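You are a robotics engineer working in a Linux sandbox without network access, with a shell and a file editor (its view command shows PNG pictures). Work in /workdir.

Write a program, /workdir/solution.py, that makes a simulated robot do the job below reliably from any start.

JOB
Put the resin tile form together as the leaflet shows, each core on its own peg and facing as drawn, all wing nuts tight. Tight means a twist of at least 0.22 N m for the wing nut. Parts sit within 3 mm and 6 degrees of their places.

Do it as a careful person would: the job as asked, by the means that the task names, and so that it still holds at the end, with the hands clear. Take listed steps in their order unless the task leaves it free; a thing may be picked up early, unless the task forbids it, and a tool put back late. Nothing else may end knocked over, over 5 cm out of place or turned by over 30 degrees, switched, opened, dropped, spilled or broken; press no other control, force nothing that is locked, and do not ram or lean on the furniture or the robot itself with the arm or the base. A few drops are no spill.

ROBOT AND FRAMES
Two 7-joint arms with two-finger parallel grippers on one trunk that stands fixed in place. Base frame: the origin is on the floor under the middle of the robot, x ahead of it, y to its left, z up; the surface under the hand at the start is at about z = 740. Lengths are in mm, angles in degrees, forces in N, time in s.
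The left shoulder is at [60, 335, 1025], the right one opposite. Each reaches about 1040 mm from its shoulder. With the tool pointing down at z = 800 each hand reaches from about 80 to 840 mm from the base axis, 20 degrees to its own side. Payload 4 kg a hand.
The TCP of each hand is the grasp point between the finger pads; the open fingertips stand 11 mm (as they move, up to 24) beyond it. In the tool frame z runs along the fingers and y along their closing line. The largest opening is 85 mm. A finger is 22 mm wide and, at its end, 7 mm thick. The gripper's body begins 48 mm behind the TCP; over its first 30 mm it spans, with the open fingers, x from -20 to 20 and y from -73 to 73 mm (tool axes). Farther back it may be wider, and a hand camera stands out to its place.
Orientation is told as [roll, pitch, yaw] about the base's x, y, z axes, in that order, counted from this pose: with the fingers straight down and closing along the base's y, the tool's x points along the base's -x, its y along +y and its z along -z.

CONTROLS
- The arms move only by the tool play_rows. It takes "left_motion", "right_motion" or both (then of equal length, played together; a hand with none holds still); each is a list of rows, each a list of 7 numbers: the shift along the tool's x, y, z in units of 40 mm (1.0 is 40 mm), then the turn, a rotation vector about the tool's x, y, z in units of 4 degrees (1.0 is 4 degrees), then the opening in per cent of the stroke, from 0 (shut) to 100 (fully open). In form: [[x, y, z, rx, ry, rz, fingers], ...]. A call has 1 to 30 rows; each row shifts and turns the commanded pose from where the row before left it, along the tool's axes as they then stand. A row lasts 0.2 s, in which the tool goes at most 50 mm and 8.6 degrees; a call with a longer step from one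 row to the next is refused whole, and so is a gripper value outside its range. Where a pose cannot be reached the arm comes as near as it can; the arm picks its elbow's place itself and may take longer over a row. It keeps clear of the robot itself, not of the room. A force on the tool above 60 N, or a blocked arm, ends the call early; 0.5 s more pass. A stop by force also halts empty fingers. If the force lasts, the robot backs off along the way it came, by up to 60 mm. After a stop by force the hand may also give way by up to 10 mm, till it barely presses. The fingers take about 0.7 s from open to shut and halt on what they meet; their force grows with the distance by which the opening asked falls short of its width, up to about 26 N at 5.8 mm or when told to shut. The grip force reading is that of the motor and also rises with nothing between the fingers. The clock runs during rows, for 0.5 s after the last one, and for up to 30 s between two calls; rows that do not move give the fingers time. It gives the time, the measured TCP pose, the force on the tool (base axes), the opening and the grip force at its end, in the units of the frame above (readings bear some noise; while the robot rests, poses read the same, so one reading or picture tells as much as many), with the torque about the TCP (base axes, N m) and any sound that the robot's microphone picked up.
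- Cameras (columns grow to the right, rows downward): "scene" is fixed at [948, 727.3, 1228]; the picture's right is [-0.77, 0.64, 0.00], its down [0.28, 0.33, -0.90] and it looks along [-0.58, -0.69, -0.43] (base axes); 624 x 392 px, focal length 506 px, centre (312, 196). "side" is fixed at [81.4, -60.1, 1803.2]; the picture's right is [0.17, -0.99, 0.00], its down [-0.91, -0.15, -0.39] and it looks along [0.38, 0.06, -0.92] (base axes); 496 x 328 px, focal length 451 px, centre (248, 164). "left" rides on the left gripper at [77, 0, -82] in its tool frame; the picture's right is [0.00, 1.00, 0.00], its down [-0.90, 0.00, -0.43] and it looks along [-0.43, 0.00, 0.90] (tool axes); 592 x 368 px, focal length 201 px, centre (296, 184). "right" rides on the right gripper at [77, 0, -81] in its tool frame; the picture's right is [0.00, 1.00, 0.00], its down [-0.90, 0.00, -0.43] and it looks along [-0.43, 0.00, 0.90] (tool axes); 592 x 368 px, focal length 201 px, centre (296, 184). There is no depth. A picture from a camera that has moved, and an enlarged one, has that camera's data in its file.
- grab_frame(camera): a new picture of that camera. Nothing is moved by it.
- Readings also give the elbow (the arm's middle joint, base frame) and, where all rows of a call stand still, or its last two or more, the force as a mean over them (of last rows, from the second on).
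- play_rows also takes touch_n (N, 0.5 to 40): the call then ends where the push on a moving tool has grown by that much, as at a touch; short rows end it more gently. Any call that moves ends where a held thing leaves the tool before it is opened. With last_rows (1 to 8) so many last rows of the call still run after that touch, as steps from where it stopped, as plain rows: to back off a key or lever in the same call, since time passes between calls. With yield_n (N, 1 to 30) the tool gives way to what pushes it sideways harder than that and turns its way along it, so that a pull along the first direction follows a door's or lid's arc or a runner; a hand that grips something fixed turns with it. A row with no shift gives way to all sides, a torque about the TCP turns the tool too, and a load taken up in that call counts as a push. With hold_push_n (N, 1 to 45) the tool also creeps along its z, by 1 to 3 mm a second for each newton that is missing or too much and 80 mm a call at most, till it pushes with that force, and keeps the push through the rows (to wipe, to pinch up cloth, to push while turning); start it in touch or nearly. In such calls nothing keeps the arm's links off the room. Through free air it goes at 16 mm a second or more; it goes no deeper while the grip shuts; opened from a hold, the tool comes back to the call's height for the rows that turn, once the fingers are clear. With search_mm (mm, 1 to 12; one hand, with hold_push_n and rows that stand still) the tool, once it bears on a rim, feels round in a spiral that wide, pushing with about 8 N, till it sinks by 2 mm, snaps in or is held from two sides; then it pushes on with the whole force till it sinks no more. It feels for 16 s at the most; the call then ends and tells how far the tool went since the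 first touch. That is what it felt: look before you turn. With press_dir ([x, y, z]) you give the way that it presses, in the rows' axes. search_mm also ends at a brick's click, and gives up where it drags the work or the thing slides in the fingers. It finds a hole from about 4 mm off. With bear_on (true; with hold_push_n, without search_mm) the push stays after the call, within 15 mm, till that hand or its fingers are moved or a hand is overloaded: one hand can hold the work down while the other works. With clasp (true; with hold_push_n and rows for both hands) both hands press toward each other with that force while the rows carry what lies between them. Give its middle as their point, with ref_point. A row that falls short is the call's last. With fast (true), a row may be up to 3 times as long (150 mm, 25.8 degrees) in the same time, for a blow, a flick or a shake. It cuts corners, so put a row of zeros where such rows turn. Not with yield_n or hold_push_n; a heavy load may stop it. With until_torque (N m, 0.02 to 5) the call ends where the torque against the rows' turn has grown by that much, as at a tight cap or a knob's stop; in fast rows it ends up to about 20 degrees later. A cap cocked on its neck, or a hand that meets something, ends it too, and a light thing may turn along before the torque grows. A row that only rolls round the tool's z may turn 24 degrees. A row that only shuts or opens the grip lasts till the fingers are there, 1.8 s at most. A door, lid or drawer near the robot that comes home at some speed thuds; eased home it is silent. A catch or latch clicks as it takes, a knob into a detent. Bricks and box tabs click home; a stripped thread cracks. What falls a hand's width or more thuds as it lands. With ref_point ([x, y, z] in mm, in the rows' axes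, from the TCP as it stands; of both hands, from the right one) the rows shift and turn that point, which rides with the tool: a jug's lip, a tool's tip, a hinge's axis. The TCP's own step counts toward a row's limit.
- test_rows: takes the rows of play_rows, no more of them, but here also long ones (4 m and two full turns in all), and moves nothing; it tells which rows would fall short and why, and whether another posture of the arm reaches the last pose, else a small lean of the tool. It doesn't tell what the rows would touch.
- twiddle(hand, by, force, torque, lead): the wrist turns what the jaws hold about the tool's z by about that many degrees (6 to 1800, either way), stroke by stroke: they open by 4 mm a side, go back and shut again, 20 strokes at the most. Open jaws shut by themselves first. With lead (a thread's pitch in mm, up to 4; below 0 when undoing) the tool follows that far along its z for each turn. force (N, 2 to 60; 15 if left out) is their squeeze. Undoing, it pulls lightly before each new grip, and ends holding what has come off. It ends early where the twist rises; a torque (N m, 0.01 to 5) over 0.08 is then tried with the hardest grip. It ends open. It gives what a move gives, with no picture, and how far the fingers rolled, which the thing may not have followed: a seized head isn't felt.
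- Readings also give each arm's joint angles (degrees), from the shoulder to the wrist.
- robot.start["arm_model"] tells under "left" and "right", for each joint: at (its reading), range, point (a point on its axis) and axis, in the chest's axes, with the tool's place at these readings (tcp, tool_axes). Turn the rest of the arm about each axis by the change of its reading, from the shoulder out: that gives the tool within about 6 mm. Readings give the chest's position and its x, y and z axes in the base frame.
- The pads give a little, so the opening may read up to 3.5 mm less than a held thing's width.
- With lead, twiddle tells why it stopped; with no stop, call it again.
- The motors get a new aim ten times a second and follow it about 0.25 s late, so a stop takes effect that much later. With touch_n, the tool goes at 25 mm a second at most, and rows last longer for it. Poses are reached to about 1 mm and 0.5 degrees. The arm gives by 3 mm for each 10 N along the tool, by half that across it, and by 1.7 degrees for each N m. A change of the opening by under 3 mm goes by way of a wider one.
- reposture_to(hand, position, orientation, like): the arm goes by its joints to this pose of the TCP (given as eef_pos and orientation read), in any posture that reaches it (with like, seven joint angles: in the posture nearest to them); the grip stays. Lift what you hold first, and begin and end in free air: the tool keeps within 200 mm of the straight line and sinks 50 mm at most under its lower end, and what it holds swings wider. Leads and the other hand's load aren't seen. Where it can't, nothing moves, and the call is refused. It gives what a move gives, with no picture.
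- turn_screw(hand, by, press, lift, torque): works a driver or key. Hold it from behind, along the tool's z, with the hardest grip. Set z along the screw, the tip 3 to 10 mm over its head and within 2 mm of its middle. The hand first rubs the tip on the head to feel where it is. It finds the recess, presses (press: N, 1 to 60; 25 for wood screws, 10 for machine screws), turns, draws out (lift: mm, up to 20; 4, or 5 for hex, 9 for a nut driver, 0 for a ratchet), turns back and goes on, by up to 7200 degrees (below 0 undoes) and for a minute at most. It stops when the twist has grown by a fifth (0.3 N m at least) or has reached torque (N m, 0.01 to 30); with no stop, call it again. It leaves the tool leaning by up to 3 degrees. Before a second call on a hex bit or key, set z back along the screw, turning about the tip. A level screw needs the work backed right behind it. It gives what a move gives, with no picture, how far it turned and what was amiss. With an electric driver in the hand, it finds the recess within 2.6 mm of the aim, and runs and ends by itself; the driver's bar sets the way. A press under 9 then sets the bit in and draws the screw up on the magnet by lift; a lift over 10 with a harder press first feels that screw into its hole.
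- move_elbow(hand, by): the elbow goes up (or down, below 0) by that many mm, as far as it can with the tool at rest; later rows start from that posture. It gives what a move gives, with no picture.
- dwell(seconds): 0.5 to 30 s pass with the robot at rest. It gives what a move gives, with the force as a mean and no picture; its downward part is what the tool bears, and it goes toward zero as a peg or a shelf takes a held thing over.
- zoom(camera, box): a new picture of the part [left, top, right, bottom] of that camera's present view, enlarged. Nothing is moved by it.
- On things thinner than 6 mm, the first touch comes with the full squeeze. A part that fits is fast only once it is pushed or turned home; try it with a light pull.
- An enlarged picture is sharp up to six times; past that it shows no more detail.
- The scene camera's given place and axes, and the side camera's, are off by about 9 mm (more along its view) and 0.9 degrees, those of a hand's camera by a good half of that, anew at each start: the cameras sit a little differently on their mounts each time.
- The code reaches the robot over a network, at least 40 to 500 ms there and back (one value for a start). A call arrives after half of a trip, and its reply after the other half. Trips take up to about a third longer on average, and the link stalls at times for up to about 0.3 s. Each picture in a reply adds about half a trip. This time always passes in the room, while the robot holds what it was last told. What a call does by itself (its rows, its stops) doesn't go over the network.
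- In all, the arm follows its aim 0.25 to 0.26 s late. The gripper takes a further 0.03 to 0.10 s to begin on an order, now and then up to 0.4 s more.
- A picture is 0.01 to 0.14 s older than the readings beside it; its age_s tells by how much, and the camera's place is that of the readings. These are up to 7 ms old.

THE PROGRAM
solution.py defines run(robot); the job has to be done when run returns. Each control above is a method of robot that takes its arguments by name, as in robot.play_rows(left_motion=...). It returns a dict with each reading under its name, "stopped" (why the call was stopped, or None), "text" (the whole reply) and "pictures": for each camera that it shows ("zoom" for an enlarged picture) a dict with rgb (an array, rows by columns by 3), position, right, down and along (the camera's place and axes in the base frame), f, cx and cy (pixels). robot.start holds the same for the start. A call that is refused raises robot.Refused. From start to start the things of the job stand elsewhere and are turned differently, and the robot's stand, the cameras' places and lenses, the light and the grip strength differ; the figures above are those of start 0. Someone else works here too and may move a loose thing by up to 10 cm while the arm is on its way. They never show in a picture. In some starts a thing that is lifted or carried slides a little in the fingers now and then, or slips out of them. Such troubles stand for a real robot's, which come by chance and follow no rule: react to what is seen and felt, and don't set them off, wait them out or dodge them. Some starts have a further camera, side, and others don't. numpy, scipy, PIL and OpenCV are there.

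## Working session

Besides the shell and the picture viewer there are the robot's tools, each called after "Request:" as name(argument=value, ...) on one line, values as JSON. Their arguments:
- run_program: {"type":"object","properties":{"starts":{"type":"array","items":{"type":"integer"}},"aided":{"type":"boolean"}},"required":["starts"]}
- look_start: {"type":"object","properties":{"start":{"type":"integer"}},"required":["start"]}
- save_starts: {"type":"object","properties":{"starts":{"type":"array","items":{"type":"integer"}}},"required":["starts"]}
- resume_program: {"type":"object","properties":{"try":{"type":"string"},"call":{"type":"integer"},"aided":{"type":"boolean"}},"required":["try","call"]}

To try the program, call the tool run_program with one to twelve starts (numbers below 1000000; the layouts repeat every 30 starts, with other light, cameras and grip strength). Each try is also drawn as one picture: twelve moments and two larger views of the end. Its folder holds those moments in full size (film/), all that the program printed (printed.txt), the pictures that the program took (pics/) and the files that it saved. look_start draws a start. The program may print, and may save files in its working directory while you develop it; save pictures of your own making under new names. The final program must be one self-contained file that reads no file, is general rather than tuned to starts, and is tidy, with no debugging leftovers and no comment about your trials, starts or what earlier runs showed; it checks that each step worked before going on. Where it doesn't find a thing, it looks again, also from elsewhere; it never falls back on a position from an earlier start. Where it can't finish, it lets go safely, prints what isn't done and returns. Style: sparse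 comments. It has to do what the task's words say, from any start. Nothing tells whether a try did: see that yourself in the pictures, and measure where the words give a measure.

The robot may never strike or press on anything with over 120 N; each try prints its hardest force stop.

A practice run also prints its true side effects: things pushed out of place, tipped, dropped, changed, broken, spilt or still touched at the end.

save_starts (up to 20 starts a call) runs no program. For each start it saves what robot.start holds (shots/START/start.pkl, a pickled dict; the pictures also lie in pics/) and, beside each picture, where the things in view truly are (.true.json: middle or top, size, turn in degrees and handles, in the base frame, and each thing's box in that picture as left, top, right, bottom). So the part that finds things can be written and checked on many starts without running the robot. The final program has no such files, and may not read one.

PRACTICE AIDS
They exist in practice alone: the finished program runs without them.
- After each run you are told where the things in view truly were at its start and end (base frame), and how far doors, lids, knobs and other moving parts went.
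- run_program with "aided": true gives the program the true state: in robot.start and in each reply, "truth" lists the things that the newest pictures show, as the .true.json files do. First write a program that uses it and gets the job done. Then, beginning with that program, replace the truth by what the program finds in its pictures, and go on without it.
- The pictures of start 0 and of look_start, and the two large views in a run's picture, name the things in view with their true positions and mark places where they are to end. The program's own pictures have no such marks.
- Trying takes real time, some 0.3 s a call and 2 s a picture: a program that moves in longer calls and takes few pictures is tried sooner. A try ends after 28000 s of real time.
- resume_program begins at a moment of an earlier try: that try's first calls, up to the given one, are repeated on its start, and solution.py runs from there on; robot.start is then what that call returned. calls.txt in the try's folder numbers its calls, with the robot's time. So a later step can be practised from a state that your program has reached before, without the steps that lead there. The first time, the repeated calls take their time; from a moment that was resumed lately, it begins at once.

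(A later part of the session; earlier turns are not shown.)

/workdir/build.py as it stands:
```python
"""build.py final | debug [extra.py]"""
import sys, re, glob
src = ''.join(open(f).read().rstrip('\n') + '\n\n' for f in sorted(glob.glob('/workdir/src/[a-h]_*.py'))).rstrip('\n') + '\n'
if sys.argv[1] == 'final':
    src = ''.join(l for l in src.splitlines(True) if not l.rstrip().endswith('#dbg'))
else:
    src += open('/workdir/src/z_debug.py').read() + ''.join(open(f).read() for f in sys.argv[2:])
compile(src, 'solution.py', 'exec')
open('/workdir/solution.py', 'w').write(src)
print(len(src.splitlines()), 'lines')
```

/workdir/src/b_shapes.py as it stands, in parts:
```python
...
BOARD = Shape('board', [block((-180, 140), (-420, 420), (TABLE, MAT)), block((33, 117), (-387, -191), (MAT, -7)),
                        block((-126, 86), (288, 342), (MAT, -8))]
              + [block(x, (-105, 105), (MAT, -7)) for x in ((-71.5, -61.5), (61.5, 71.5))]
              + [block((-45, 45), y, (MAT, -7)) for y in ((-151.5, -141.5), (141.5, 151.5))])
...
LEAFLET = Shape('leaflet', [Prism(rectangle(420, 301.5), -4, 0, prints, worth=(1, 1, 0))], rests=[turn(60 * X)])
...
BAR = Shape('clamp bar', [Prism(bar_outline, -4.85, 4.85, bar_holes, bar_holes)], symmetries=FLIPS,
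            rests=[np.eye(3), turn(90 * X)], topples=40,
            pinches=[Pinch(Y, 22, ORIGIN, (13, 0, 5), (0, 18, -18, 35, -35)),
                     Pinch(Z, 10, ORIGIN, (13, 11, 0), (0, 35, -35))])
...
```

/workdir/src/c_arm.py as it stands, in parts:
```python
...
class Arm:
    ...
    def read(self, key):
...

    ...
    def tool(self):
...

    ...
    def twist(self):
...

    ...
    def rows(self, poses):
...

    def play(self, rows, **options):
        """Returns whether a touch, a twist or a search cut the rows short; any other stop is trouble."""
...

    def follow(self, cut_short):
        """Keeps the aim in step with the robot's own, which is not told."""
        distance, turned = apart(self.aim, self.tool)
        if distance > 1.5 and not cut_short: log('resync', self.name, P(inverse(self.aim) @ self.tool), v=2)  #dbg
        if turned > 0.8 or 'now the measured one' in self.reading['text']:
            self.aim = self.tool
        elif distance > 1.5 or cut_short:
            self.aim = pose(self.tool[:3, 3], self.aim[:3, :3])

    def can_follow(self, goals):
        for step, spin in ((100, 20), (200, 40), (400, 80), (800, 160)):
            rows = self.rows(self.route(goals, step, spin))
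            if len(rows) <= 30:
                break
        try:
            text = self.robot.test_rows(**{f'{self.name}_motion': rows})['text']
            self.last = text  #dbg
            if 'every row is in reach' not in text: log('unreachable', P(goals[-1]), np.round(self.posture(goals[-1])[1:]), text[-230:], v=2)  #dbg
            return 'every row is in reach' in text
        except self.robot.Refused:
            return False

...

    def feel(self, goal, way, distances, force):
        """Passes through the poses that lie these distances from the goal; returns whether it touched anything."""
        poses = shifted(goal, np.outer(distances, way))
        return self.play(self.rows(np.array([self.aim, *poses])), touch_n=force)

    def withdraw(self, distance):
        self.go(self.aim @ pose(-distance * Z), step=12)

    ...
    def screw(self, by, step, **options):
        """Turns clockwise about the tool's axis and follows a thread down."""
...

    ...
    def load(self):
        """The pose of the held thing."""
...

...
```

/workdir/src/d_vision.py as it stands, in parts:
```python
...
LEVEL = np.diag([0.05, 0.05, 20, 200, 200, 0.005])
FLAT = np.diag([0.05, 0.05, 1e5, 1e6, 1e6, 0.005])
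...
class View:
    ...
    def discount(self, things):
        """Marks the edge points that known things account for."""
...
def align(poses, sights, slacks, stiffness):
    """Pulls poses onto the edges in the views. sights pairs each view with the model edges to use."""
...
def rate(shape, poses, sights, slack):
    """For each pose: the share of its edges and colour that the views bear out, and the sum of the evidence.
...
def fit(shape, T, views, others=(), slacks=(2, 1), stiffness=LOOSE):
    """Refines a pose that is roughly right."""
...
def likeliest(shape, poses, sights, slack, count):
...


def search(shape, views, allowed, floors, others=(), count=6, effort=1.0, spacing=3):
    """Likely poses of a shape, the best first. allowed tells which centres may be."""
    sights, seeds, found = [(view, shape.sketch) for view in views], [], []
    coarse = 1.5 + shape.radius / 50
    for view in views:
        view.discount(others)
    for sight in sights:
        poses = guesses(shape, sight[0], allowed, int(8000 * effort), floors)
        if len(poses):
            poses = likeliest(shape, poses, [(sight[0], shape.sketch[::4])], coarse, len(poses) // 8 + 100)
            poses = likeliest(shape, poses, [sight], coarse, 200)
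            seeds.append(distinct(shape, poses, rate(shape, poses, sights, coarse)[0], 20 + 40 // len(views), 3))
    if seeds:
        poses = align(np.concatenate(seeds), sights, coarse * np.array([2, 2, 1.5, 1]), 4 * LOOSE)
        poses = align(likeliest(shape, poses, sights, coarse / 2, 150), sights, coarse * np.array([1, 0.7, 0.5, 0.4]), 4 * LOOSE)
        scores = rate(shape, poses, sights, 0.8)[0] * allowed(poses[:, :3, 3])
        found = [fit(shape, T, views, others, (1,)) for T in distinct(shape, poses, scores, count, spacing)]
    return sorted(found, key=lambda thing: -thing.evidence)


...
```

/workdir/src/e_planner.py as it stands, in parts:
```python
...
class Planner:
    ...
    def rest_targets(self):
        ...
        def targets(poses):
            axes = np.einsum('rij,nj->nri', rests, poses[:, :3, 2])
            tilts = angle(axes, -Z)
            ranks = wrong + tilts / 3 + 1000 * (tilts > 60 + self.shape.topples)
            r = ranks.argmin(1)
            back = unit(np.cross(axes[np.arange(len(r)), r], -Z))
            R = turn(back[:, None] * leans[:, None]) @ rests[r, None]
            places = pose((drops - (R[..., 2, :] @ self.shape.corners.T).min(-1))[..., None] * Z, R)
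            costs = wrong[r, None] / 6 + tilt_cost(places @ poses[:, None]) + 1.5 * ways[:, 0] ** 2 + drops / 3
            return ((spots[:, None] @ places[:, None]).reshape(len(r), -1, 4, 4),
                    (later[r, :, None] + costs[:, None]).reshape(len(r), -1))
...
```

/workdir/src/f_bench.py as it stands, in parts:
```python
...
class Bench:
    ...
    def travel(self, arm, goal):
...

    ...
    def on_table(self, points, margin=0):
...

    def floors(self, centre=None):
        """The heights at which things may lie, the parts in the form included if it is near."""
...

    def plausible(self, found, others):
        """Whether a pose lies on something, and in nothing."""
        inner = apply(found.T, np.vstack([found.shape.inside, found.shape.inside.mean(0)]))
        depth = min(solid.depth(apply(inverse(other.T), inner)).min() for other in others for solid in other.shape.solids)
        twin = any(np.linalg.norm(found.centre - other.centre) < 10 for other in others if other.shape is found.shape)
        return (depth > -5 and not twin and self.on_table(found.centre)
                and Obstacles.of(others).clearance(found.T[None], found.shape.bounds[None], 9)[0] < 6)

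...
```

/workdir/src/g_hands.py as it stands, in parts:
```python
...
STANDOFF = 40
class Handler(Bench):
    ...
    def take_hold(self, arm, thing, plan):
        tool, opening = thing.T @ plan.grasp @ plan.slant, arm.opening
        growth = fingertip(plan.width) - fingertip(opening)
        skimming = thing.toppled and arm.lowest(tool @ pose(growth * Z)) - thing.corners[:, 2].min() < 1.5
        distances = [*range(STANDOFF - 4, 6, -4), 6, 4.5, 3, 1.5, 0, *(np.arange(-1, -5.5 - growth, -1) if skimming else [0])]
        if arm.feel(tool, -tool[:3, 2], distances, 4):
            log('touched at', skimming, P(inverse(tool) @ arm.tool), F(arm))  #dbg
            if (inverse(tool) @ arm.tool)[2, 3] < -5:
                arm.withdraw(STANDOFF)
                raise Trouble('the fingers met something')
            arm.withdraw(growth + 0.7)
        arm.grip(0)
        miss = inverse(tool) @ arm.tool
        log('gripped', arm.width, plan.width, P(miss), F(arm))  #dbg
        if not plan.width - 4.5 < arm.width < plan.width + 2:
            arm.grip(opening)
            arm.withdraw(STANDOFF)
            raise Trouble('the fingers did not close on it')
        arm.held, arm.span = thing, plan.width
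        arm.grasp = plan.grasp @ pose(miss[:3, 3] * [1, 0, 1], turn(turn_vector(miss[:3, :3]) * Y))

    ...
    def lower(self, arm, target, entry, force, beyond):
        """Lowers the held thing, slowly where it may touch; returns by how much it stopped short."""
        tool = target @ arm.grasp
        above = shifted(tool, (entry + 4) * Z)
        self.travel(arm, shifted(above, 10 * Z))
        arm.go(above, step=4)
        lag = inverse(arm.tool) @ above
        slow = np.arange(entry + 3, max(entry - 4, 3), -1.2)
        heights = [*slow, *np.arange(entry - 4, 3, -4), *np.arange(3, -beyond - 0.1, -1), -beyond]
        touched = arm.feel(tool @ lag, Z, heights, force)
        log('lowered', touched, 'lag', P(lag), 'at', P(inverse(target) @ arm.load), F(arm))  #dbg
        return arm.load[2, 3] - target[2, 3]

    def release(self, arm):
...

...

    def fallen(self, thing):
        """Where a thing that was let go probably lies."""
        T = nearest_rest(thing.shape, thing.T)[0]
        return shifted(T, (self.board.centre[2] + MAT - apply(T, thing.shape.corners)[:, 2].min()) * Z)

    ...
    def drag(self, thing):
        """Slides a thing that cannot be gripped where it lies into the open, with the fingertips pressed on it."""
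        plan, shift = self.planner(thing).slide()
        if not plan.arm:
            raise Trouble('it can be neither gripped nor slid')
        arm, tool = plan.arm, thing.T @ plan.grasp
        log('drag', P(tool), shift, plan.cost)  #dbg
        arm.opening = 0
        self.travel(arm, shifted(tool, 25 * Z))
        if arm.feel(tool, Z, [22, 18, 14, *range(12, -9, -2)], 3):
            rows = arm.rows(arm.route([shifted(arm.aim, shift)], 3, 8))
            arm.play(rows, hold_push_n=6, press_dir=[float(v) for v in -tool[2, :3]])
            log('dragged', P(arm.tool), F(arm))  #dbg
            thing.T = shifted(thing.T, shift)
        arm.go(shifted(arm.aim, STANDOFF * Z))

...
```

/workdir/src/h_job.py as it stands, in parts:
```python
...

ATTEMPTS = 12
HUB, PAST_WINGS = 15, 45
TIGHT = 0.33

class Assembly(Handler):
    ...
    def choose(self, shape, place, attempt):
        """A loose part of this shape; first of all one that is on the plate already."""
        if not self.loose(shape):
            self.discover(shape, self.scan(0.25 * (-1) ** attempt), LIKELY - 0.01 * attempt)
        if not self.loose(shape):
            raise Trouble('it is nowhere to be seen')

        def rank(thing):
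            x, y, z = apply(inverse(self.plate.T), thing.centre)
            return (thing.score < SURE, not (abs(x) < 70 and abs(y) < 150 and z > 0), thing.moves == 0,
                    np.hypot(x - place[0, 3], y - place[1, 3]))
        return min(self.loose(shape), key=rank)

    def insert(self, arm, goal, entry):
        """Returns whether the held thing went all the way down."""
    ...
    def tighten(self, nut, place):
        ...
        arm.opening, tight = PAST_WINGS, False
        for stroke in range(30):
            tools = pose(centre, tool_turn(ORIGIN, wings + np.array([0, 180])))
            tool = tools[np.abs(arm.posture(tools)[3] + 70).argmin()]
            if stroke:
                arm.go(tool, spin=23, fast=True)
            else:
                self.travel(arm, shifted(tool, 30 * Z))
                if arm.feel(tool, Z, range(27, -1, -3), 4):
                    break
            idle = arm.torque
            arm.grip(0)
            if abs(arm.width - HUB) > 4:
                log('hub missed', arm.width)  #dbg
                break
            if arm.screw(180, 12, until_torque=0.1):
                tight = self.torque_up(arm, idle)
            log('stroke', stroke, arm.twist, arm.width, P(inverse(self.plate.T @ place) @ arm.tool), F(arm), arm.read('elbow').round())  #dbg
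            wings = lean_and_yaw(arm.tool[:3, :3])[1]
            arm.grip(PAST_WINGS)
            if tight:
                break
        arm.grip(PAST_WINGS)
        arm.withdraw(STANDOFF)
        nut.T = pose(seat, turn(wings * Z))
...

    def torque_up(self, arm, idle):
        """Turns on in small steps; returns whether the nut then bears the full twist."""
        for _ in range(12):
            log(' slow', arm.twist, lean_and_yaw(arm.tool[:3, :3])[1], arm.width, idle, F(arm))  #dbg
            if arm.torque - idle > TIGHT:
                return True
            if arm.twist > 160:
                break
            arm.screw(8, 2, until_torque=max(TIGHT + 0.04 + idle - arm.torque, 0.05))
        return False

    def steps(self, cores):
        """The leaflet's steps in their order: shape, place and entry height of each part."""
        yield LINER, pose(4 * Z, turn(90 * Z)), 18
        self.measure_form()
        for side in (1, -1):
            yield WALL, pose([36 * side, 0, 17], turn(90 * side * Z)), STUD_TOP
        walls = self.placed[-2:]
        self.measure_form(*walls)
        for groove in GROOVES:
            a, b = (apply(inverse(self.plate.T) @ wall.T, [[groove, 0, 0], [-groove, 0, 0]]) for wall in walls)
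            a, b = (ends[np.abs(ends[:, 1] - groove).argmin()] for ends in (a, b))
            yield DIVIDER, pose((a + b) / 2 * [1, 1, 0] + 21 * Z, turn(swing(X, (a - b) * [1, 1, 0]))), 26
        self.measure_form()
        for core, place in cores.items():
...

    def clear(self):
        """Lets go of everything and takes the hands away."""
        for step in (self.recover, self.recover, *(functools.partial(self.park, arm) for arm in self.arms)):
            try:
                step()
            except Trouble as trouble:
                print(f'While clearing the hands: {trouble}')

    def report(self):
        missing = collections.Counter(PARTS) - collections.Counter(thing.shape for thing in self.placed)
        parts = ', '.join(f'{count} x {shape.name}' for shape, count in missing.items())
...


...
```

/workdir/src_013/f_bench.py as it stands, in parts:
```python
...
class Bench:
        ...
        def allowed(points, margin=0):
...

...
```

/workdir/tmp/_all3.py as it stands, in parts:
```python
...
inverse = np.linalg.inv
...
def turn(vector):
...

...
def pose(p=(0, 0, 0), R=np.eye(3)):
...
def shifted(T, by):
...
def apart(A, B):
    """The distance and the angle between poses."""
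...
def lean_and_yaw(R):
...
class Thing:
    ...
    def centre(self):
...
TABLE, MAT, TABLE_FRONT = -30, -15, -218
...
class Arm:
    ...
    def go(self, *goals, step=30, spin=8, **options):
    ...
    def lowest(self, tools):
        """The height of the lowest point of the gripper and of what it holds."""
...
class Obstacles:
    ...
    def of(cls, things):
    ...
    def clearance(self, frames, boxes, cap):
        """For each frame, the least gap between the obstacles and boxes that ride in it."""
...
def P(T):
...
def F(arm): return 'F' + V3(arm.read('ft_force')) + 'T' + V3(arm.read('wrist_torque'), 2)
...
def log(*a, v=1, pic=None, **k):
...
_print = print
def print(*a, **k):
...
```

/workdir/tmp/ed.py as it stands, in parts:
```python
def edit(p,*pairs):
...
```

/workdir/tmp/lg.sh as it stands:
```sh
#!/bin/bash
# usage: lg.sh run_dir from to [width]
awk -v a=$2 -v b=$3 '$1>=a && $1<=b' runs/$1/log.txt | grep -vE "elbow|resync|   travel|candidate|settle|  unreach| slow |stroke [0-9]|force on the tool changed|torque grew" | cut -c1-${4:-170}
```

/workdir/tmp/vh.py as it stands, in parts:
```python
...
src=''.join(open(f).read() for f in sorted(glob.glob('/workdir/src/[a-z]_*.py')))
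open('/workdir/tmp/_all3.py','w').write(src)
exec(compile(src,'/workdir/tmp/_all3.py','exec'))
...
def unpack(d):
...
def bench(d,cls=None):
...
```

```bash
cd /workdir; python - <<'E'
import sys; sys.path.insert(0,'/workdir/tmp'); from ed import edit
edit('c_arm.py',
(("    def follow(self, cut_short):","    def can_follow"),'''    def follow(self, cut_short):
        """Keeps the aim in step with the robot's own, which is not told."""
        distance, turned = apart(self.aim, self.tool)
        if (distance > 7 or turned > 1.2) and not cut_short: log('resync', self.name, P(inverse(self.aim) @ self.tool), v=2)  #dbg
        if turned > 1.2 or 'now the measured one' in self.reading['text']:
            self.aim = self.tool
        elif distance > 7 or cut_short:
            self.aim = pose(self.tool[:3, 3], self.aim[:3, :3])

'''),
(("    def feel(self, goal, way, distances, force):","    def withdraw"),'''    def feel(self, goal, way, far, near, force):
        """Passes through the poses that lie these distances from the goal; returns whether it touched anything.

        It takes its bearings between the far and the near ones, as a slow move ends truer than a fast one.
        """
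        def through(distances):
            return self.play(self.rows(np.array([self.aim, *shifted(goal, np.outer(distances, way))])), touch_n=force)
        if through(far):
            return True
        log('bearings', P(inverse(self.aim) @ self.tool), v=2)  #dbg
        self.aim = self.tool
        return through(near)

'''))
edit('g_hands.py',
("""        distances = [*range(STANDOFF - 4, 6, -4), 6, 4.5, 3, 1.5, 0, *(np.arange(-1, -5.5 - growth, -1) if skimming else [0])]
        if arm.feel(tool, -tool[:3, 2], distances, 4):""",
"""        near = [*range(20, 6, -4), 6, 4.5, 3, 1.5, 0, *(np.arange(-1, -5.5 - growth, -1) if skimming else [0])]
        if arm.feel(tool, -tool[:3, 2], range(STANDOFF - 3, 21, -3), near, 4):"""),
(("        above = shifted(tool, (entry + 4) * Z)","        return arm.load[2, 3] - target[2, 3]"),
'''        self.travel(arm, shifted(tool, (entry + 20) * Z))
        slow = np.arange(entry + 4, max(entry - 4, 3), -1.2)
        near = [*slow, *np.arange(entry - 4, 3, -4), *np.arange(3, -beyond - 0.1, -1), -beyond]
        touched = arm.feel(tool, Z, entry + np.array([17, 14, 11, 8, 6, 5]), near, force)
        log('lowered', touched, 'at', P(inverse(target) @ arm.load), F(arm))  #dbg
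'''),
("[22, 18, 14, *range(12, -9, -2)], 3)","[22, 18, 14], range(12, -9, -2), 3)"))
edit('h_job.py',
("arm.feel(tool, Z, range(27, -1, -3), 4)","arm.feel(tool, Z, range(27, 14, -3), range(12, -1, -3), 4)"),
("""            if arm.screw(180, 12, until_torque=0.1):
                tight = self.torque_up(arm, idle)""","""            if arm.screw(180, 15, until_torque=0.14):
                tight = self.torque_up(arm, idle)"""),
(("    def torque_up(self, arm, idle):","    def steps"),'''    def torque_up(self, arm, idle):
        """Turns on slowly; returns whether the nut then stands still under the full twist."""
        for _ in range(5):
            before, room = arm.tool, 165 - arm.twist
            if room < 8:
                break
            stopped = arm.screw(min(room, 58), 2, until_torque=max(TIGHT + idle - arm.torque, 0.2))
            log(' slow', arm.twist, lean_and_yaw(arm.tool[:3, :3])[1], arm.width, stopped, idle, F(arm))  #dbg
            if stopped and apart(before, arm.tool)[1] < 3:
                return True
        return False

'''),
("TIGHT = 0.33","TIGHT = 0.36"))
edit('b_shapes.py',("rests=[np.eye(3), turn(90 * X)], topples=40,","rests=[np.eye(3), turn(90 * X)], topples=50,"))
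edit('e_planner.py',("+ 1.5 * ways[:, 0] ** 2 + drops / 3","+ 1.5 * ways[:, 0] ** 2 + drops * (1 / 3 + leans / 100)"))
E
cat > tmp/v4.py <<'E'
exec(open('/workdir/tmp/vh.py').read())
for s in (28,19,29):
    d=pickle.load(open(glob.glob(f'/workdir/runs/014_start{s}/scan*.pkl')[0],'rb')); V=unpack(d); b=bench(d)
    b.board.T=b.table.T=fit(BOARD,b.board.T,V,[b.plate],(4,2,1),FLAT).T
    lf=[t for t in b.things if t.shape is LEAFLET][0]; lf.T=fit(LEAFLET,lf.T,V,(),(4,2,1),LEVEL).T
    for v in V: v.discount(b.things)
    for t in d['truth']:
        if 'bar' not in t['name']: continue
        fs=[fit(BAR,pose(t['centre'],turn((t['yaw']+90)*Z)@turn(ax*sg*t['tilt'])),V,b.things,(2,1)) for ax in (X,Y) for sg in (1,-1)]
        f=max(fs,key=lambda f:f.evidence); _print(s,t['centre'],t['tilt'],P(f.T),round(f.score,2),round(f.evidence),b.plausible(f,b.things),b.on_table(f.centre))
    for f in search(BAR,V,b.on_table,b.floors(),b.things,8,0.5,10): _print('   ',P(f.T),P(inverse(b.board.T)@f.T)[:20],round(f.score,2),round(f.evidence),b.plausible(f,b.things))
E
python tmp/v4.py
```

```text
28 [428.0, 425.0, 745.0] 0 [427.6 426.1 745.0]^[1.9 -0.8]-52.9 0.94 406 True True
28 [621.0, 381.0, 751.0] 46 [620.8 382.3 750.5]^[-41.1 1.0]179.7 0.56 353 True True
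    [427.9 426.3 747.6]^[4.5 -13.9]-53.5 [-133.5 475.5 -22.4] 0.89 459 True
    [620.8 382.3 750.5]v[-41 1]180 [59.3 431.3 -19.4]v[ 0.57 353 True
    [347.0 -206.1 770.2]^[0.2 -83.4]-70.1 [-215.2 -156.7 0.3]^ 0.68 349 True
    [346.7 -184.0 768.5]^[0.0 -83.2]-76.0 [-215.4 -134.6 -1.5] 0.65 318 True
    [346.6 -255.8 766.0]^[-0.2 96.7]116.0 [-215.7 -206.4 -3.9] 0.68 288 True
    [346.0 -166.2 762.7]^[0.1 96.8]75.5 [-216.1 -116.8 -7.3] 0.6 274 True
    [347.8 -243.1 776.5]^[0.2 -83.2]-94.6 [-214.5 -193.8 6.5]^ 0.63 247 False
    [345.8 -257.1 759.7]^[-0.3 96.8]130.2 [-216.5 -207.7 -10.2 0.62 165 True
19 [370.0, 552.0, 753.0] 22 [370.9 552.2 750.1]^[-10.0 -3.7]149.8 0.6 358 True True
19 [612.0, 533.0, 756.0] 19 [611.9 532.1 753.9]^[-17.4 -0.3]-27.2 0.53 368 True True
    [370.9 552.2 750.1]^[-9.5 -4.1]-30.1 [-142.1 452.8 -19.8] 0.6 357 True
    [295.6 8.6 780.9]^[0.3 93.3]80.4 [-216.5 -90.9 11.0]^ 0.61 223 False
    [739.2 149.6 753.1]v[-9 67]98 [226.9 50.8 -16.8]v[ 0.54 137 True
    [295.3 34.1 775.4]^[0.4 93.9]72.7 [-216.9 -65.3 5.5]^[ 0.46 88 False
    [295.3 44.5 774.8]^[0.4 93.9]70.5 [-216.9 -55.0 4.9]^[ 0.46 81 False
    [295.1 41.9 771.9]^[-0.4 -86.0]-75.1 [-217.1 -57.6 2.0]^[ 0.45 80 False
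    [295.3 25.0 775.2]^[-0.4 -86.3]-78.3 [-216.8 -74.5 5.3]^[ 0.4 55 False
    [295.1 -11.4 777.1]^[-0.2 -85.7]-100.9 [-217.0 -110.9 7.2]^ 0.31 5 False
29 [522.0, 488.0, 760.0] 0 [522.4 489.6 759.5]^[6.5 -0.2]-0.0 0.53 392 True True
29 [764.0, 417.0, 755.0] 24 [764.2 418.9 754.8]^[0.9 20.9]-72.4 0.64 489 True True
    [764.2 418.9 755.1]^[1.3 21.3]-72.2 [151.7 317.4 -15.1]^ 0.61 492 True
    [522.4 489.3 759.7]^[4.1 0.0]-179.9 [-90.1 387.7 -10.5]^ 0.53 392 True
    [767.6 418.2 765.4]^[16.2 -32.3]-76.0 [155.1 316.7 -4.8]^[ 0.53 361 True
    [406.8 -206.1 769.0]^[-0.3 -82.2]-90.8 [-205.4 -307.8 -1.2] 0.53 245 False
    [396.8 -393.2 769.1]^[0.9 96.6]67.2 [-215.3 -494.9 -1.2] 0.54 164 True
    [407.1 695.7 779.8]^[0.8 95.3]107.7 [-205.5 594.0 9.6]^[ 0.68 130 False
    [407.4 709.3 783.0]^[-0.6 -84.8]-122.2 [-205.2 607.6 12.8]^ 0.67 122 False
    [393.5 187.1 739.6]^[0.4 95.4]120.2 [-218.9 85.4 -30.6]^ 0.41 49 False
```

```bash
cd /workdir; python - <<'E'
import sys; sys.path.insert(0,'/workdir/tmp'); from ed import edit
edit('d_vision.py',
("def search(shape, views,",'''def supported(shape, poses, others):
    """Whether both halves of the shape lie on something."""
    if not others:
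        return np.ones(len(poses), bool)
    (low, high), obstacles = shape.bounds, Obstacles.of(others)
    halves = np.array([[(low, high * [0, 1, 1])], [(low * [0, 1, 1], high)]])
    return np.maximum(*(obstacles.clearance(poses, half, 9) for half in halves)) < 7


def search(shape, views,'''),
("""        poses = align(likeliest(shape, poses, sights, coarse / 2, 150), sights,""","""        scores = rate(shape, poses, sights, coarse / 2)[0] * supported(shape, poses, others)
        poses = align(poses[np.argsort(-scores)[:150]], sights,"""),
("0.8)[0] * allowed(poses[:, :3, 3])","0.8)[0] * allowed(poses[:, :3, 3]) * supported(shape, poses, others)"))
edit('f_bench.py',
("""        return (depth > -5 and not twin and self.on_table(found.centre)
                and Obstacles.of(others).clearance(found.T[None], found.shape.bounds[None], 9)[0] < 6)""",
"""        return depth > -5 and not twin and self.on_table(found.centre) and supported(found.shape, found.T[None], others)[0]"""))
E
(OMP_NUM_THREADS=1 python tmp/v3.py $(cd runs; ls 014_start{28,8,19,2,4,10}/scan*.pkl) > /workdir/tmp/o1.txt 2>&1 &); sleep 2; OMP_NUM_THREADS=1 python tmp/v3.py $(cd runs; ls 014_start{29,5,15,11,12,22}/scan*.pkl); sleep 15; cat /workdir/tmp/o1.txt
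```

```text
014_start11/scan003.pkl 55 lin73/1235 wal76/2032 wal78/1039 red71/255 gre82/407 yel83/400 blu58/457 cla81/837 cla70/815 div78/267 div73/291 div75/267 div74/239 div93/151!384 win51/210!229 win49/229!119 win45/151 win40/85
014_start12/scan003.pkl 46 lin58/742 wal83/1451 wal69/1373 red80/139 gre86/204 yel75/255 blu71/355 cla70/767 cla69/544 div77/252 div75/244 div78/226 div73/249 div70/161 win48/124 win49/112 win48/119!325 win44/101!303
014_start15/scan003.pkl 52 lin62/908 wal73/1398 wal69/1522 red70/515 gre69/203 yel77/256 blu70/402 cla81/750 cla60/260!6 div82/322 div80/301 div80/272 div76/255 div77/238 win50/239!53 win45/157 win41/77 win52/161!275
014_start22/scan003.pkl 42 lin69/971 wal80/2203 wal71/1940 red75/243 gre70/254 yel81/319 blu71/451 cla74/838 cla62/518 div82/305 div81/296 div76/264 div78/244 div78/199 win54/260 win51/245!266 win45/152!181 win37/37!5
014_start29/scan003.pkl 51 lin43/369 wal50/919 wal51/770 red73/182 gre76/278 yel54/221 blu60/337 cla53/393 cla51/312!7 div61/175!10 div71/114 div63/141 div61/146 div64/128 win42/107 win43/62 win34/44!55 win33/28!133
014_start5/scan003.pkl 42 lin50/549 wal81/2083 wal89/1607 red85/267 gre48/77 yel82/222 blu77/303 cla74/933 cla78/754 div83/394 div84/387 div81/326 div84/295 div82/289 win62/201!160 win52/226 win37/50 win38/40!264
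014_start10/scan003.pkl 51 lin67/1172 wal80/1350 wal82/927 red79/406 gre83/451 yel77/203 blu65/294 cla76/822 cla72/403 div72/174 div69/165 div75/138 div68/164 div73/132 win54/223!142 win57/143 win50/116 win48/61!53
014_start19/scan003.pkl 46 lin44/593 wal60/1310 wal54/902 red84/298 gre54/87 yel70/194 blu75/247 cla60/357 cla53/347 div80/145 div70/155 div76/129 div67/132 div62/107 win68/145!127 win51/155 win48/153 win46/143!175
014_start2/scan003.pkl 45 lin66/1134 wal79/1325 wal69/1406 red83/226 gre83/232 yel82/370 blu80/274 cla82/883 cla71/762 div78/242 div75/232 div72/217 div75/194 div67/156 win58/158 win51/196!124 win45/130!55 win42/113
014_start28/scan003.pkl 42 lin67/1082 wal78/2397 wal67/1924 red83/299 gre86/220 yel80/381 blu80/578 cla89/459 cla49/123!411 div85/215 div84/147 div73/161 div83/119 div61/141!11 win55/235!186 win53/154 win50/124 win49/101!264
014_start4/scan003.pkl 42 lin69/1094 wal81/1606 wal80/1634 red78/144 gre71/136 yel70/187 blu72/335 cla73/843 cla86/398 div75/206 div67/170 div69/138 div64/144 div64/105 win48/178 win48/178!101 win44/125!195 win48/49!12
014_start8/scan003.pkl 48 lin63/1098 wal74/1496 wal73/1163 red70/85 gre78/176 yel77/298 blu72/178 cla69/734 cla79/542 div76/239 div70/211 div64/189 div62/116 div67/86 win49/118 win44/72 win39/90!157 win37/46!157
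```

```bash
cd /workdir; tmp/lg.sh 014_start10 280 470 150 | grep -vE "last look|  locate|found " | head -40; echo; tmp/lg.sh 014_start19 320 520 150 | grep -vE "last look|  locate|found " | head -40;  tmp/lg.sh 014_start15 325 360 150 | grep -vE "last look|  locate|found " | head -12
```

```text
281 located blue core [391.0 54.0 775.4]^[-0.0 -0.0]-0.4 0.84 moved (1.75 0.63) true[1.0 -1.0 -0.4]y0t0 #11
281 RIGHTED blue core
281 ===== wing nut [-36.00 -117.00 53.00] 0
291 located wing nut [676.7 -90.3 746.6]v[-10 -58]-100 0.85 moved (0.47 1.18) true[0.3 -0.7 -0.6]y80t121 #12
291 plan right 25.80 None grasp [0.0 19.3 -6.2]^[60.0 0.0]90.0 33.60 tool [681.3 -91.1 766.3]v[0 1]170
311 gripped 34.00 33.60 [2.0 -0.9 0.7]^[0.1 -0.2]0.1 F[0.8 0.4 0.0]T[-0.01 -0.03 -0.01]
313   stop call 170 stopped in row 5 (right hand): the held thing left the tool; the commanded pose is now the measured one
313 PRINT wing nut: stopped in row 5 (right hand): the held thing left the tool; the commanded pose is now the measured one; trying again
313 ===== wing nut [-36.00 -117.00 53.00] 1
314   stop call 171 stopped in row 1 (right hand): the held thing left the tool; the commanded pose is now the measured one
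314 PRINT wing nut: stopped in row 1 (right hand): the held thing left the tool; the commanded pose is now the measured one; trying again
314 ===== wing nut [-36.00 -117.00 53.00] 2
322 located wing nut [674.8 -88.1 748.1]^[13.4 88.4]82.1 0.70 moved (13.34 31.65) true[0.2 -0.9 -1.1]y82t90 #14
332 located wing nut [674.3 -88.3 748.2]^[12.5 89.9]82.0 0.77 moved (0.57 1.83) true[0.7 -0.7 -1.2]y82t90 #15
332 plan right 9.46 None grasp [0.0 18.3 5.0]^[90.0 -0.0]90.0 33.60 tool [679.5 -89.0 766.4]v[-0 1]172
346 gripped 34.10 33.60 [-0.6 0.7 -0.2]^[-0.1 -0.0]-0.2 F[-0.1 -0.5 0.4]T[0.02 0.01 0.00]
358 in hand 34.10 0.87 [0.4 0.6 0.2][-0.0 0.1 0.0] | slid 0.88 [0.7 0.6 -0.3][-0.0 0.9 0.0] true[0.1 0.4 0.1]y-150t35 #17
358 put down [-140.0 140.0 -2.8]^[-31.2 -18.0]-150.0 [377.3 179.9 781.8]v[47 27]-60 6.64
366 lowered False lag [0.5 -0.4 -0.7]^[-0.0 -0.2]-0.1 at [-0.9 -0.5 -0.4]^[-0.2 -0.1]0.0 F[0.5 0.1 -0.3]T[-0.02 0.01 0.01]
369 ===== wing nut [-36.00 -117.00 53.00] 3
378 located wing nut [669.7 -143.4 746.6]v[-32 -49]-123 0.82 moved (0.77 1.54) true[-330.7 -134.6 17.4]y-163t0 #18
378 plan right 27.35 None grasp [0.0 23.3 0.8]^[60.0 -0.0]-90.0 33.60 tool [680.3 -150.4 766.2]v[1 1]-33
391 gripped 33.90 33.60 [0.5 1.8 -0.1]^[-0.1 0.1]-0.3 F[0.2 -0.8 0.7]T[-0.02 0.00 -0.05]
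398 in hand 33.90 0.76 [-0.4 0.6 -0.5][0.1 -0.3 -0.0] | slid 0.80 [-0.2 0.8 -1.0][0.1 -1.1 -0.2] true[44.2 -150.6 90.7]y-163t0 #20
398 put down [-60.0 -220.0 -8.5]v[-30 -51]-120 [461.8 -175.3 781.0]v[1 1]-30 22.39
401   stop call 219 stopped in row 7 (right hand): the held thing left the tool; the commanded pose is now the measured one
401 SOUND thud
401 PRINT wing nut: stopped in row 7 (right hand): the held thing left the tool; the commanded pose is now the measured one; trying again
401 ===== wing nut [-36.00 -117.00 53.00] 4
408 NOT located wing nut 14 0.16 #21
417 located wing nut [492.8 -139.4 761.6]^[60.5 64.2]46.5 0.71 moved (51.93 35.47) true[-153.8 -138.6 2.4]y-163t0 #22
426 located wing nut [492.7 -139.6 763.2]^[62.0 66.5]47.0 0.79 moved (1.70 2.76) true[-153.7 -138.4 0.8]y-163t0 #23
434 located wing nut [492.7 -139.5 763.0]^[62.0 66.5]47.4 0.80 moved (0.29 0.42) true[-153.7 -138.5 1.0]y-163t0 #24
434 plan right 8.46 None grasp [0.0 20.7 8.3]v[-70 0]-90 33.60 tool [498.8 -145.5 783.5]v[15 15]-43
447 gripped 34.10 33.60 [1.1 -1.5 0.4]^[-0.0 0.1]-0.3 F[0.1 0.2 0.1]T[0.02 -0.02 -0.01]
456 in hand 34.10 0.86 [-0.5 0.5 -0.2][-0.0 -0.2 0.0] | slid 0.89 [-0.9 0.6 0.5][-0.0 -1.1 0.1] true[-40.9 88.9 142.1]y-163t0 #26
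456 put down [-60.0 -240.0 -2.8]^[-0.0 -36.0]-90.0 [464.7 -188.3 785.0]v[-0 34]-180 4.34
465 lowered True lag [1.1 0.6 -0.9]^[-0.1 -0.1]-0.1 at [1.4 1.6 -1.6]^[0.1 0.3]0.2 F[0.2 -0.6 1.1]T[-0.03 -0.01 -0.03]
468 ===== wing nut [-36.00 -117.00 53.00] 5

325 located wing nut [417.8 -101.9 764.2]^[0.0 0.0]-120.7 0.71 moved (5.86 0.41) true[-3.8 270.9 -0.2]y-36t0 #17
325 plan left 2.23 6 grasp [0.0 0.0 18.8]v[-0 -0]-90 33.60 tool [417.8 -101.9 782.9]v[0 0]149
340 gripped 33.70 33.60 [0.3 -1.4 -0.1]^[0.1 0.0]0.2 F[0.3 -0.2 -0.5]T[-0.01 -0.01 0.00]
343   stop call 237 stopped in row 8 (left hand): the held thing left the tool; the commanded pose is now the measured one
343 PRINT wing nut: stopped in row 8 (left hand): the held thing left the tool; the commanded pose is now the measured one; trying again
343 ===== wing nut [36.00 117.00 53.00] 2
349 NOT located wing nut 14 0.28 #19
357 located wing nut [398.6 -92.8 761.2]v[28 52]62 0.59 moved (41.76 121.01) true[15.4 261.8 2.8]y-36t0 #20
364 located wing nut [398.7 -92.8 761.2]v[28 52]62 0.68 moved (0.13 0.22) true[15.3 261.8 2.8]y-36t0 #21
371 located wing nut [398.7 -92.6 761.2]v[28 52]62 0.73 moved (0.21 0.35) true[15.3 261.6 2.8]y-36t0 #22
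371 plan right 14.64 None grasp [0.0 21.3 -3.0]^[90.0 0.0]90.0 33.60 tool [391.3 -88.6 781.0]v[-15 -27]-28
386 touched at True [2.1 1.6 -0.0]^[0.1 0.2]0.1 F[-0.2 -0.3 0.9]T[0.00 -0.03 -0.02]
389 gripped 0.00 33.60 [2.3 2.3 -7.7]^[-0.1 -0.1]0.2 F[-5.6 0.4 10.9]T[-0.05 -0.06 -0.03]
392 PRINT wing nut: the fingers did not close on it; trying again
392 ===== wing nut [36.00 117.00 53.00] 3
397 located wing nut [398.4 -102.6 761.2]v[-15 57]104 0.69 moved (9.96 42.54) true[-18.4 -267.4 -12.2]y-16t0 #24
405 located wing nut [399.5 -102.9 761.2]v[-15 57]105 0.69 moved (1.11 0.48) true[-19.5 -267.1 -12.2]y-16t0 #25
405 plan left 25.72 None grasp [0.0 19.3 -6.2]^[60.0 -0.0]-90.0 33.60 tool [395.0 -104.1 780.9]v[0 -1]-165
423 gripped 13.20 33.60 [2.1 1.8 -8.6]^[-0.3 0.3]0.1 F[1.6 0.2 8.1]T[0.02 -0.11 0.00]
426 PRINT wing nut: the fingers did not close on it; trying again
426 ===== wing nut [36.00 117.00 53.00] 4
431 located wing nut [399.6 -106.3 761.2]v[-14 57]104 0.67 moved (3.38 0.25) true[-19.6 -263.7 -12.2]y-16t0 #27
431 plan left 25.72 None grasp [0.0 19.3 -6.2]^[60.0 -0.0]90.0 33.60 tool [395.0 -107.5 780.9]v[0 -1]14
445 gripped 34.10 33.60 [0.4 -1.3 0.8]^[0.1 -0.1]0.3 F[0.0 0.1 0.0]T[-0.01 -0.02 0.02]
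449 in hand 34.10 0.79 [-0.3 -0.5 -0.5][0.1 0.2 -0.1] | slid 0.82 [-0.0 -0.7 -0.7][0.1 2.3 -0.1] true[82.3 -252.3 103.3]y-16t0 #29
457 in hand 33.60 0.63 [0.0 -0.2 -0.5][0.1 0.2 -0.1] | slid 0.66 [3.6 -0.2 -4.3][0.1 1.8 -0.1] true[21.5 -72.6 89.1]y-36t0 #30
457 put down [-120.0 0.0 -8.5]v[-0 -59]-90 [397.6 98.6 779.2]v[-0 1]180 23.01
464 lowered False lag [-0.2 -0.1 0.7]^[0.1 0.0]-0.0 at [-0.5 1.1 0.4]^[0.0 -0.0]-0.0 F[-0.4 0.6 2.4]T[-0.03 -0.01 0.00]
467 ===== wing nut [36.00 117.00 53.00] 5
473 located wing nut [393.2 96.4 761.2]v[8 -58]-82 0.70 moved (2.42 7.85) true[20.8 72.6 2.8]y-36t0 #31
473 plan left 14.13 None grasp [0.0 23.4 5.0]v[-70 -0]-90 33.60 tool [409.4 98.6 778.7]v[-7 51]8
487 touched at True [1.2 -1.2 2.9]^[-0.3 -0.0]0.3 F[-1.3 0.6 -0.1]T[0.01 0.06 0.03]
488 gripped 33.80 33.60 [0.8 -1.6 1.1]^[-0.3 -0.0]0.3 F[0.5 0.9 -0.6]T[-0.04 0.01 0.04]
499 in hand 33.80 0.67 [0.8 -0.4 0.3][-0.1 0.1 0.1] | slid 0.70 [1.1 -0.6 -0.0][-0.2 -0.9 0.3] true[71.9 -71.6 66.9]y-36t0 #33
499 put down [-120.0 0.0 -2.8]^[-0.0 -36.0]-90.0 [407.8 98.9 784.2]v[0 34]180 4.32
506 lowered True lag [0.2 0.2 -0.6]^[-0.2 0.1]-0.3 at [1.0 0.0 -0.0]^[-0.1 0.1]0.2 F[0.2 0.5 0.9]T[0.01 0.01 0.03]
509 ===== wing nut [36.00 117.00 53.00] 6
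514 located wing nut [398.5 95.2 764.2]^[-0.0 0.0]-89.9 0.70 moved (6.96 0.04) true[15.5 73.8 -0.2]y-36t0 #34
514 plan left 2.24 0 grasp [0.0 0.0 18.8]v[-0 -0]-90 33.60 tool [398.5 95.2 782.9]v[-0 0]-180
338   stop call 179 stopped in row 1 (left hand): the held thing left the tool; the commanded pose is now the measured one
338 PRINT wing nut: stopped in row 1 (left hand): the held thing left the tool; the commanded pose is now the measured one; trying again
338 ===== wing nut [36.00 117.00 53.00] 1
339   stop call 181 stopped in row 3 (left hand): the held thing left the tool; the commanded pose is now the measured one
339 PRINT wing nut: stopped in row 3 (left hand): the held thing left the tool; the commanded pose is now the measured one; trying again
339 ===== wing nut [36.00 117.00 53.00] 2
347 located wing nut [419.3 -144.6 750.9]^[-3.3 -31.3]12.1 0.83 moved (0.77 0.78) true[238.7 -135.4 13.1]y179t0 #16
347 plan left 7.36 8 grasp [0.0 -8.0 27.3]v[-0 -0]-90 33.60 tool [406.4 -150.9 775.4]v[-3 -31]-78
359 gripped 34.20 33.60 [0.3 -0.4 -0.2]^[-0.0 -0.1]-0.0 F[0.1 0.7 0.6]T[-0.01 0.02 0.01]
```

```bash
cd /workdir; python - <<'E'
import sys; sys.path.insert(0,'/workdir/tmp'); from ed import edit
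edit('h_job.py',("ATTEMPTS = 12","ATTEMPTS = 20"),
("LIKELY - 0.01 * attempt)","LIKELY - 0.005 * attempt)"),
(("    def clear(self):","    def report"),'''    def clear(self):
        """Lets go of everything and takes the hands away."""
        steps = [functools.partial(step, arm) for step in (self.let_go, self.park) for arm in self.arms]
        for step in (self.recover, self.recover, *steps):
            try:
                step()
            except Trouble as trouble:
                print(f'While clearing the hands: {trouble}')

'''))
edit('g_hands.py',("    def fallen(self, thing):",'''    def let_go(self, arm):
        """Sets a held thing down on whatever is below it."""
        if arm.held:
            arm.go(shifted(arm.aim, (self.board.centre[2] + TABLE - arm.lowest(arm.aim)) * Z), step=4, touch_n=3)
            self.release(arm)

    def fallen(self, thing):'''))
E
python build.py debug && (timeout 550 python tmp/fake.py 2 2>&1 | tail -3)
```

```text
1996 lines
    Arm.feel=lambda self,goal,way,distances,force,f=Arm.feel: f(self,goal,way,np.maximum(distances,0),force)
                                                              ~^^^^^^^^^^^^^^^^^^^^^^^^^^^^^^^^^^^^^^^^^^^^^
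TypeError: 'int' object is not callable
```

```bash
cd /workdir; sed -i 's/Arm.feel=lambda self,goal,way,distances,force,f=Arm.feel: f(self,goal,way,np.maximum(distances,0),force)/Arm.feel=lambda self,goal,way,far,near,force,f=Arm.feel: f(self,goal,way,far,np.maximum(near,0),force)/' tmp/fake.py; grep -n "torque\|tighten" tmp/fake.py | cut -c1-200; (timeout 550 python tmp/fake.py 2 2>&1 | tail -3)
```

```text
53:Assembly.tighten=lambda *a:True
start 2 scan 18
The form is put together and the wing nuts are tight.
sim 972 real 55
```

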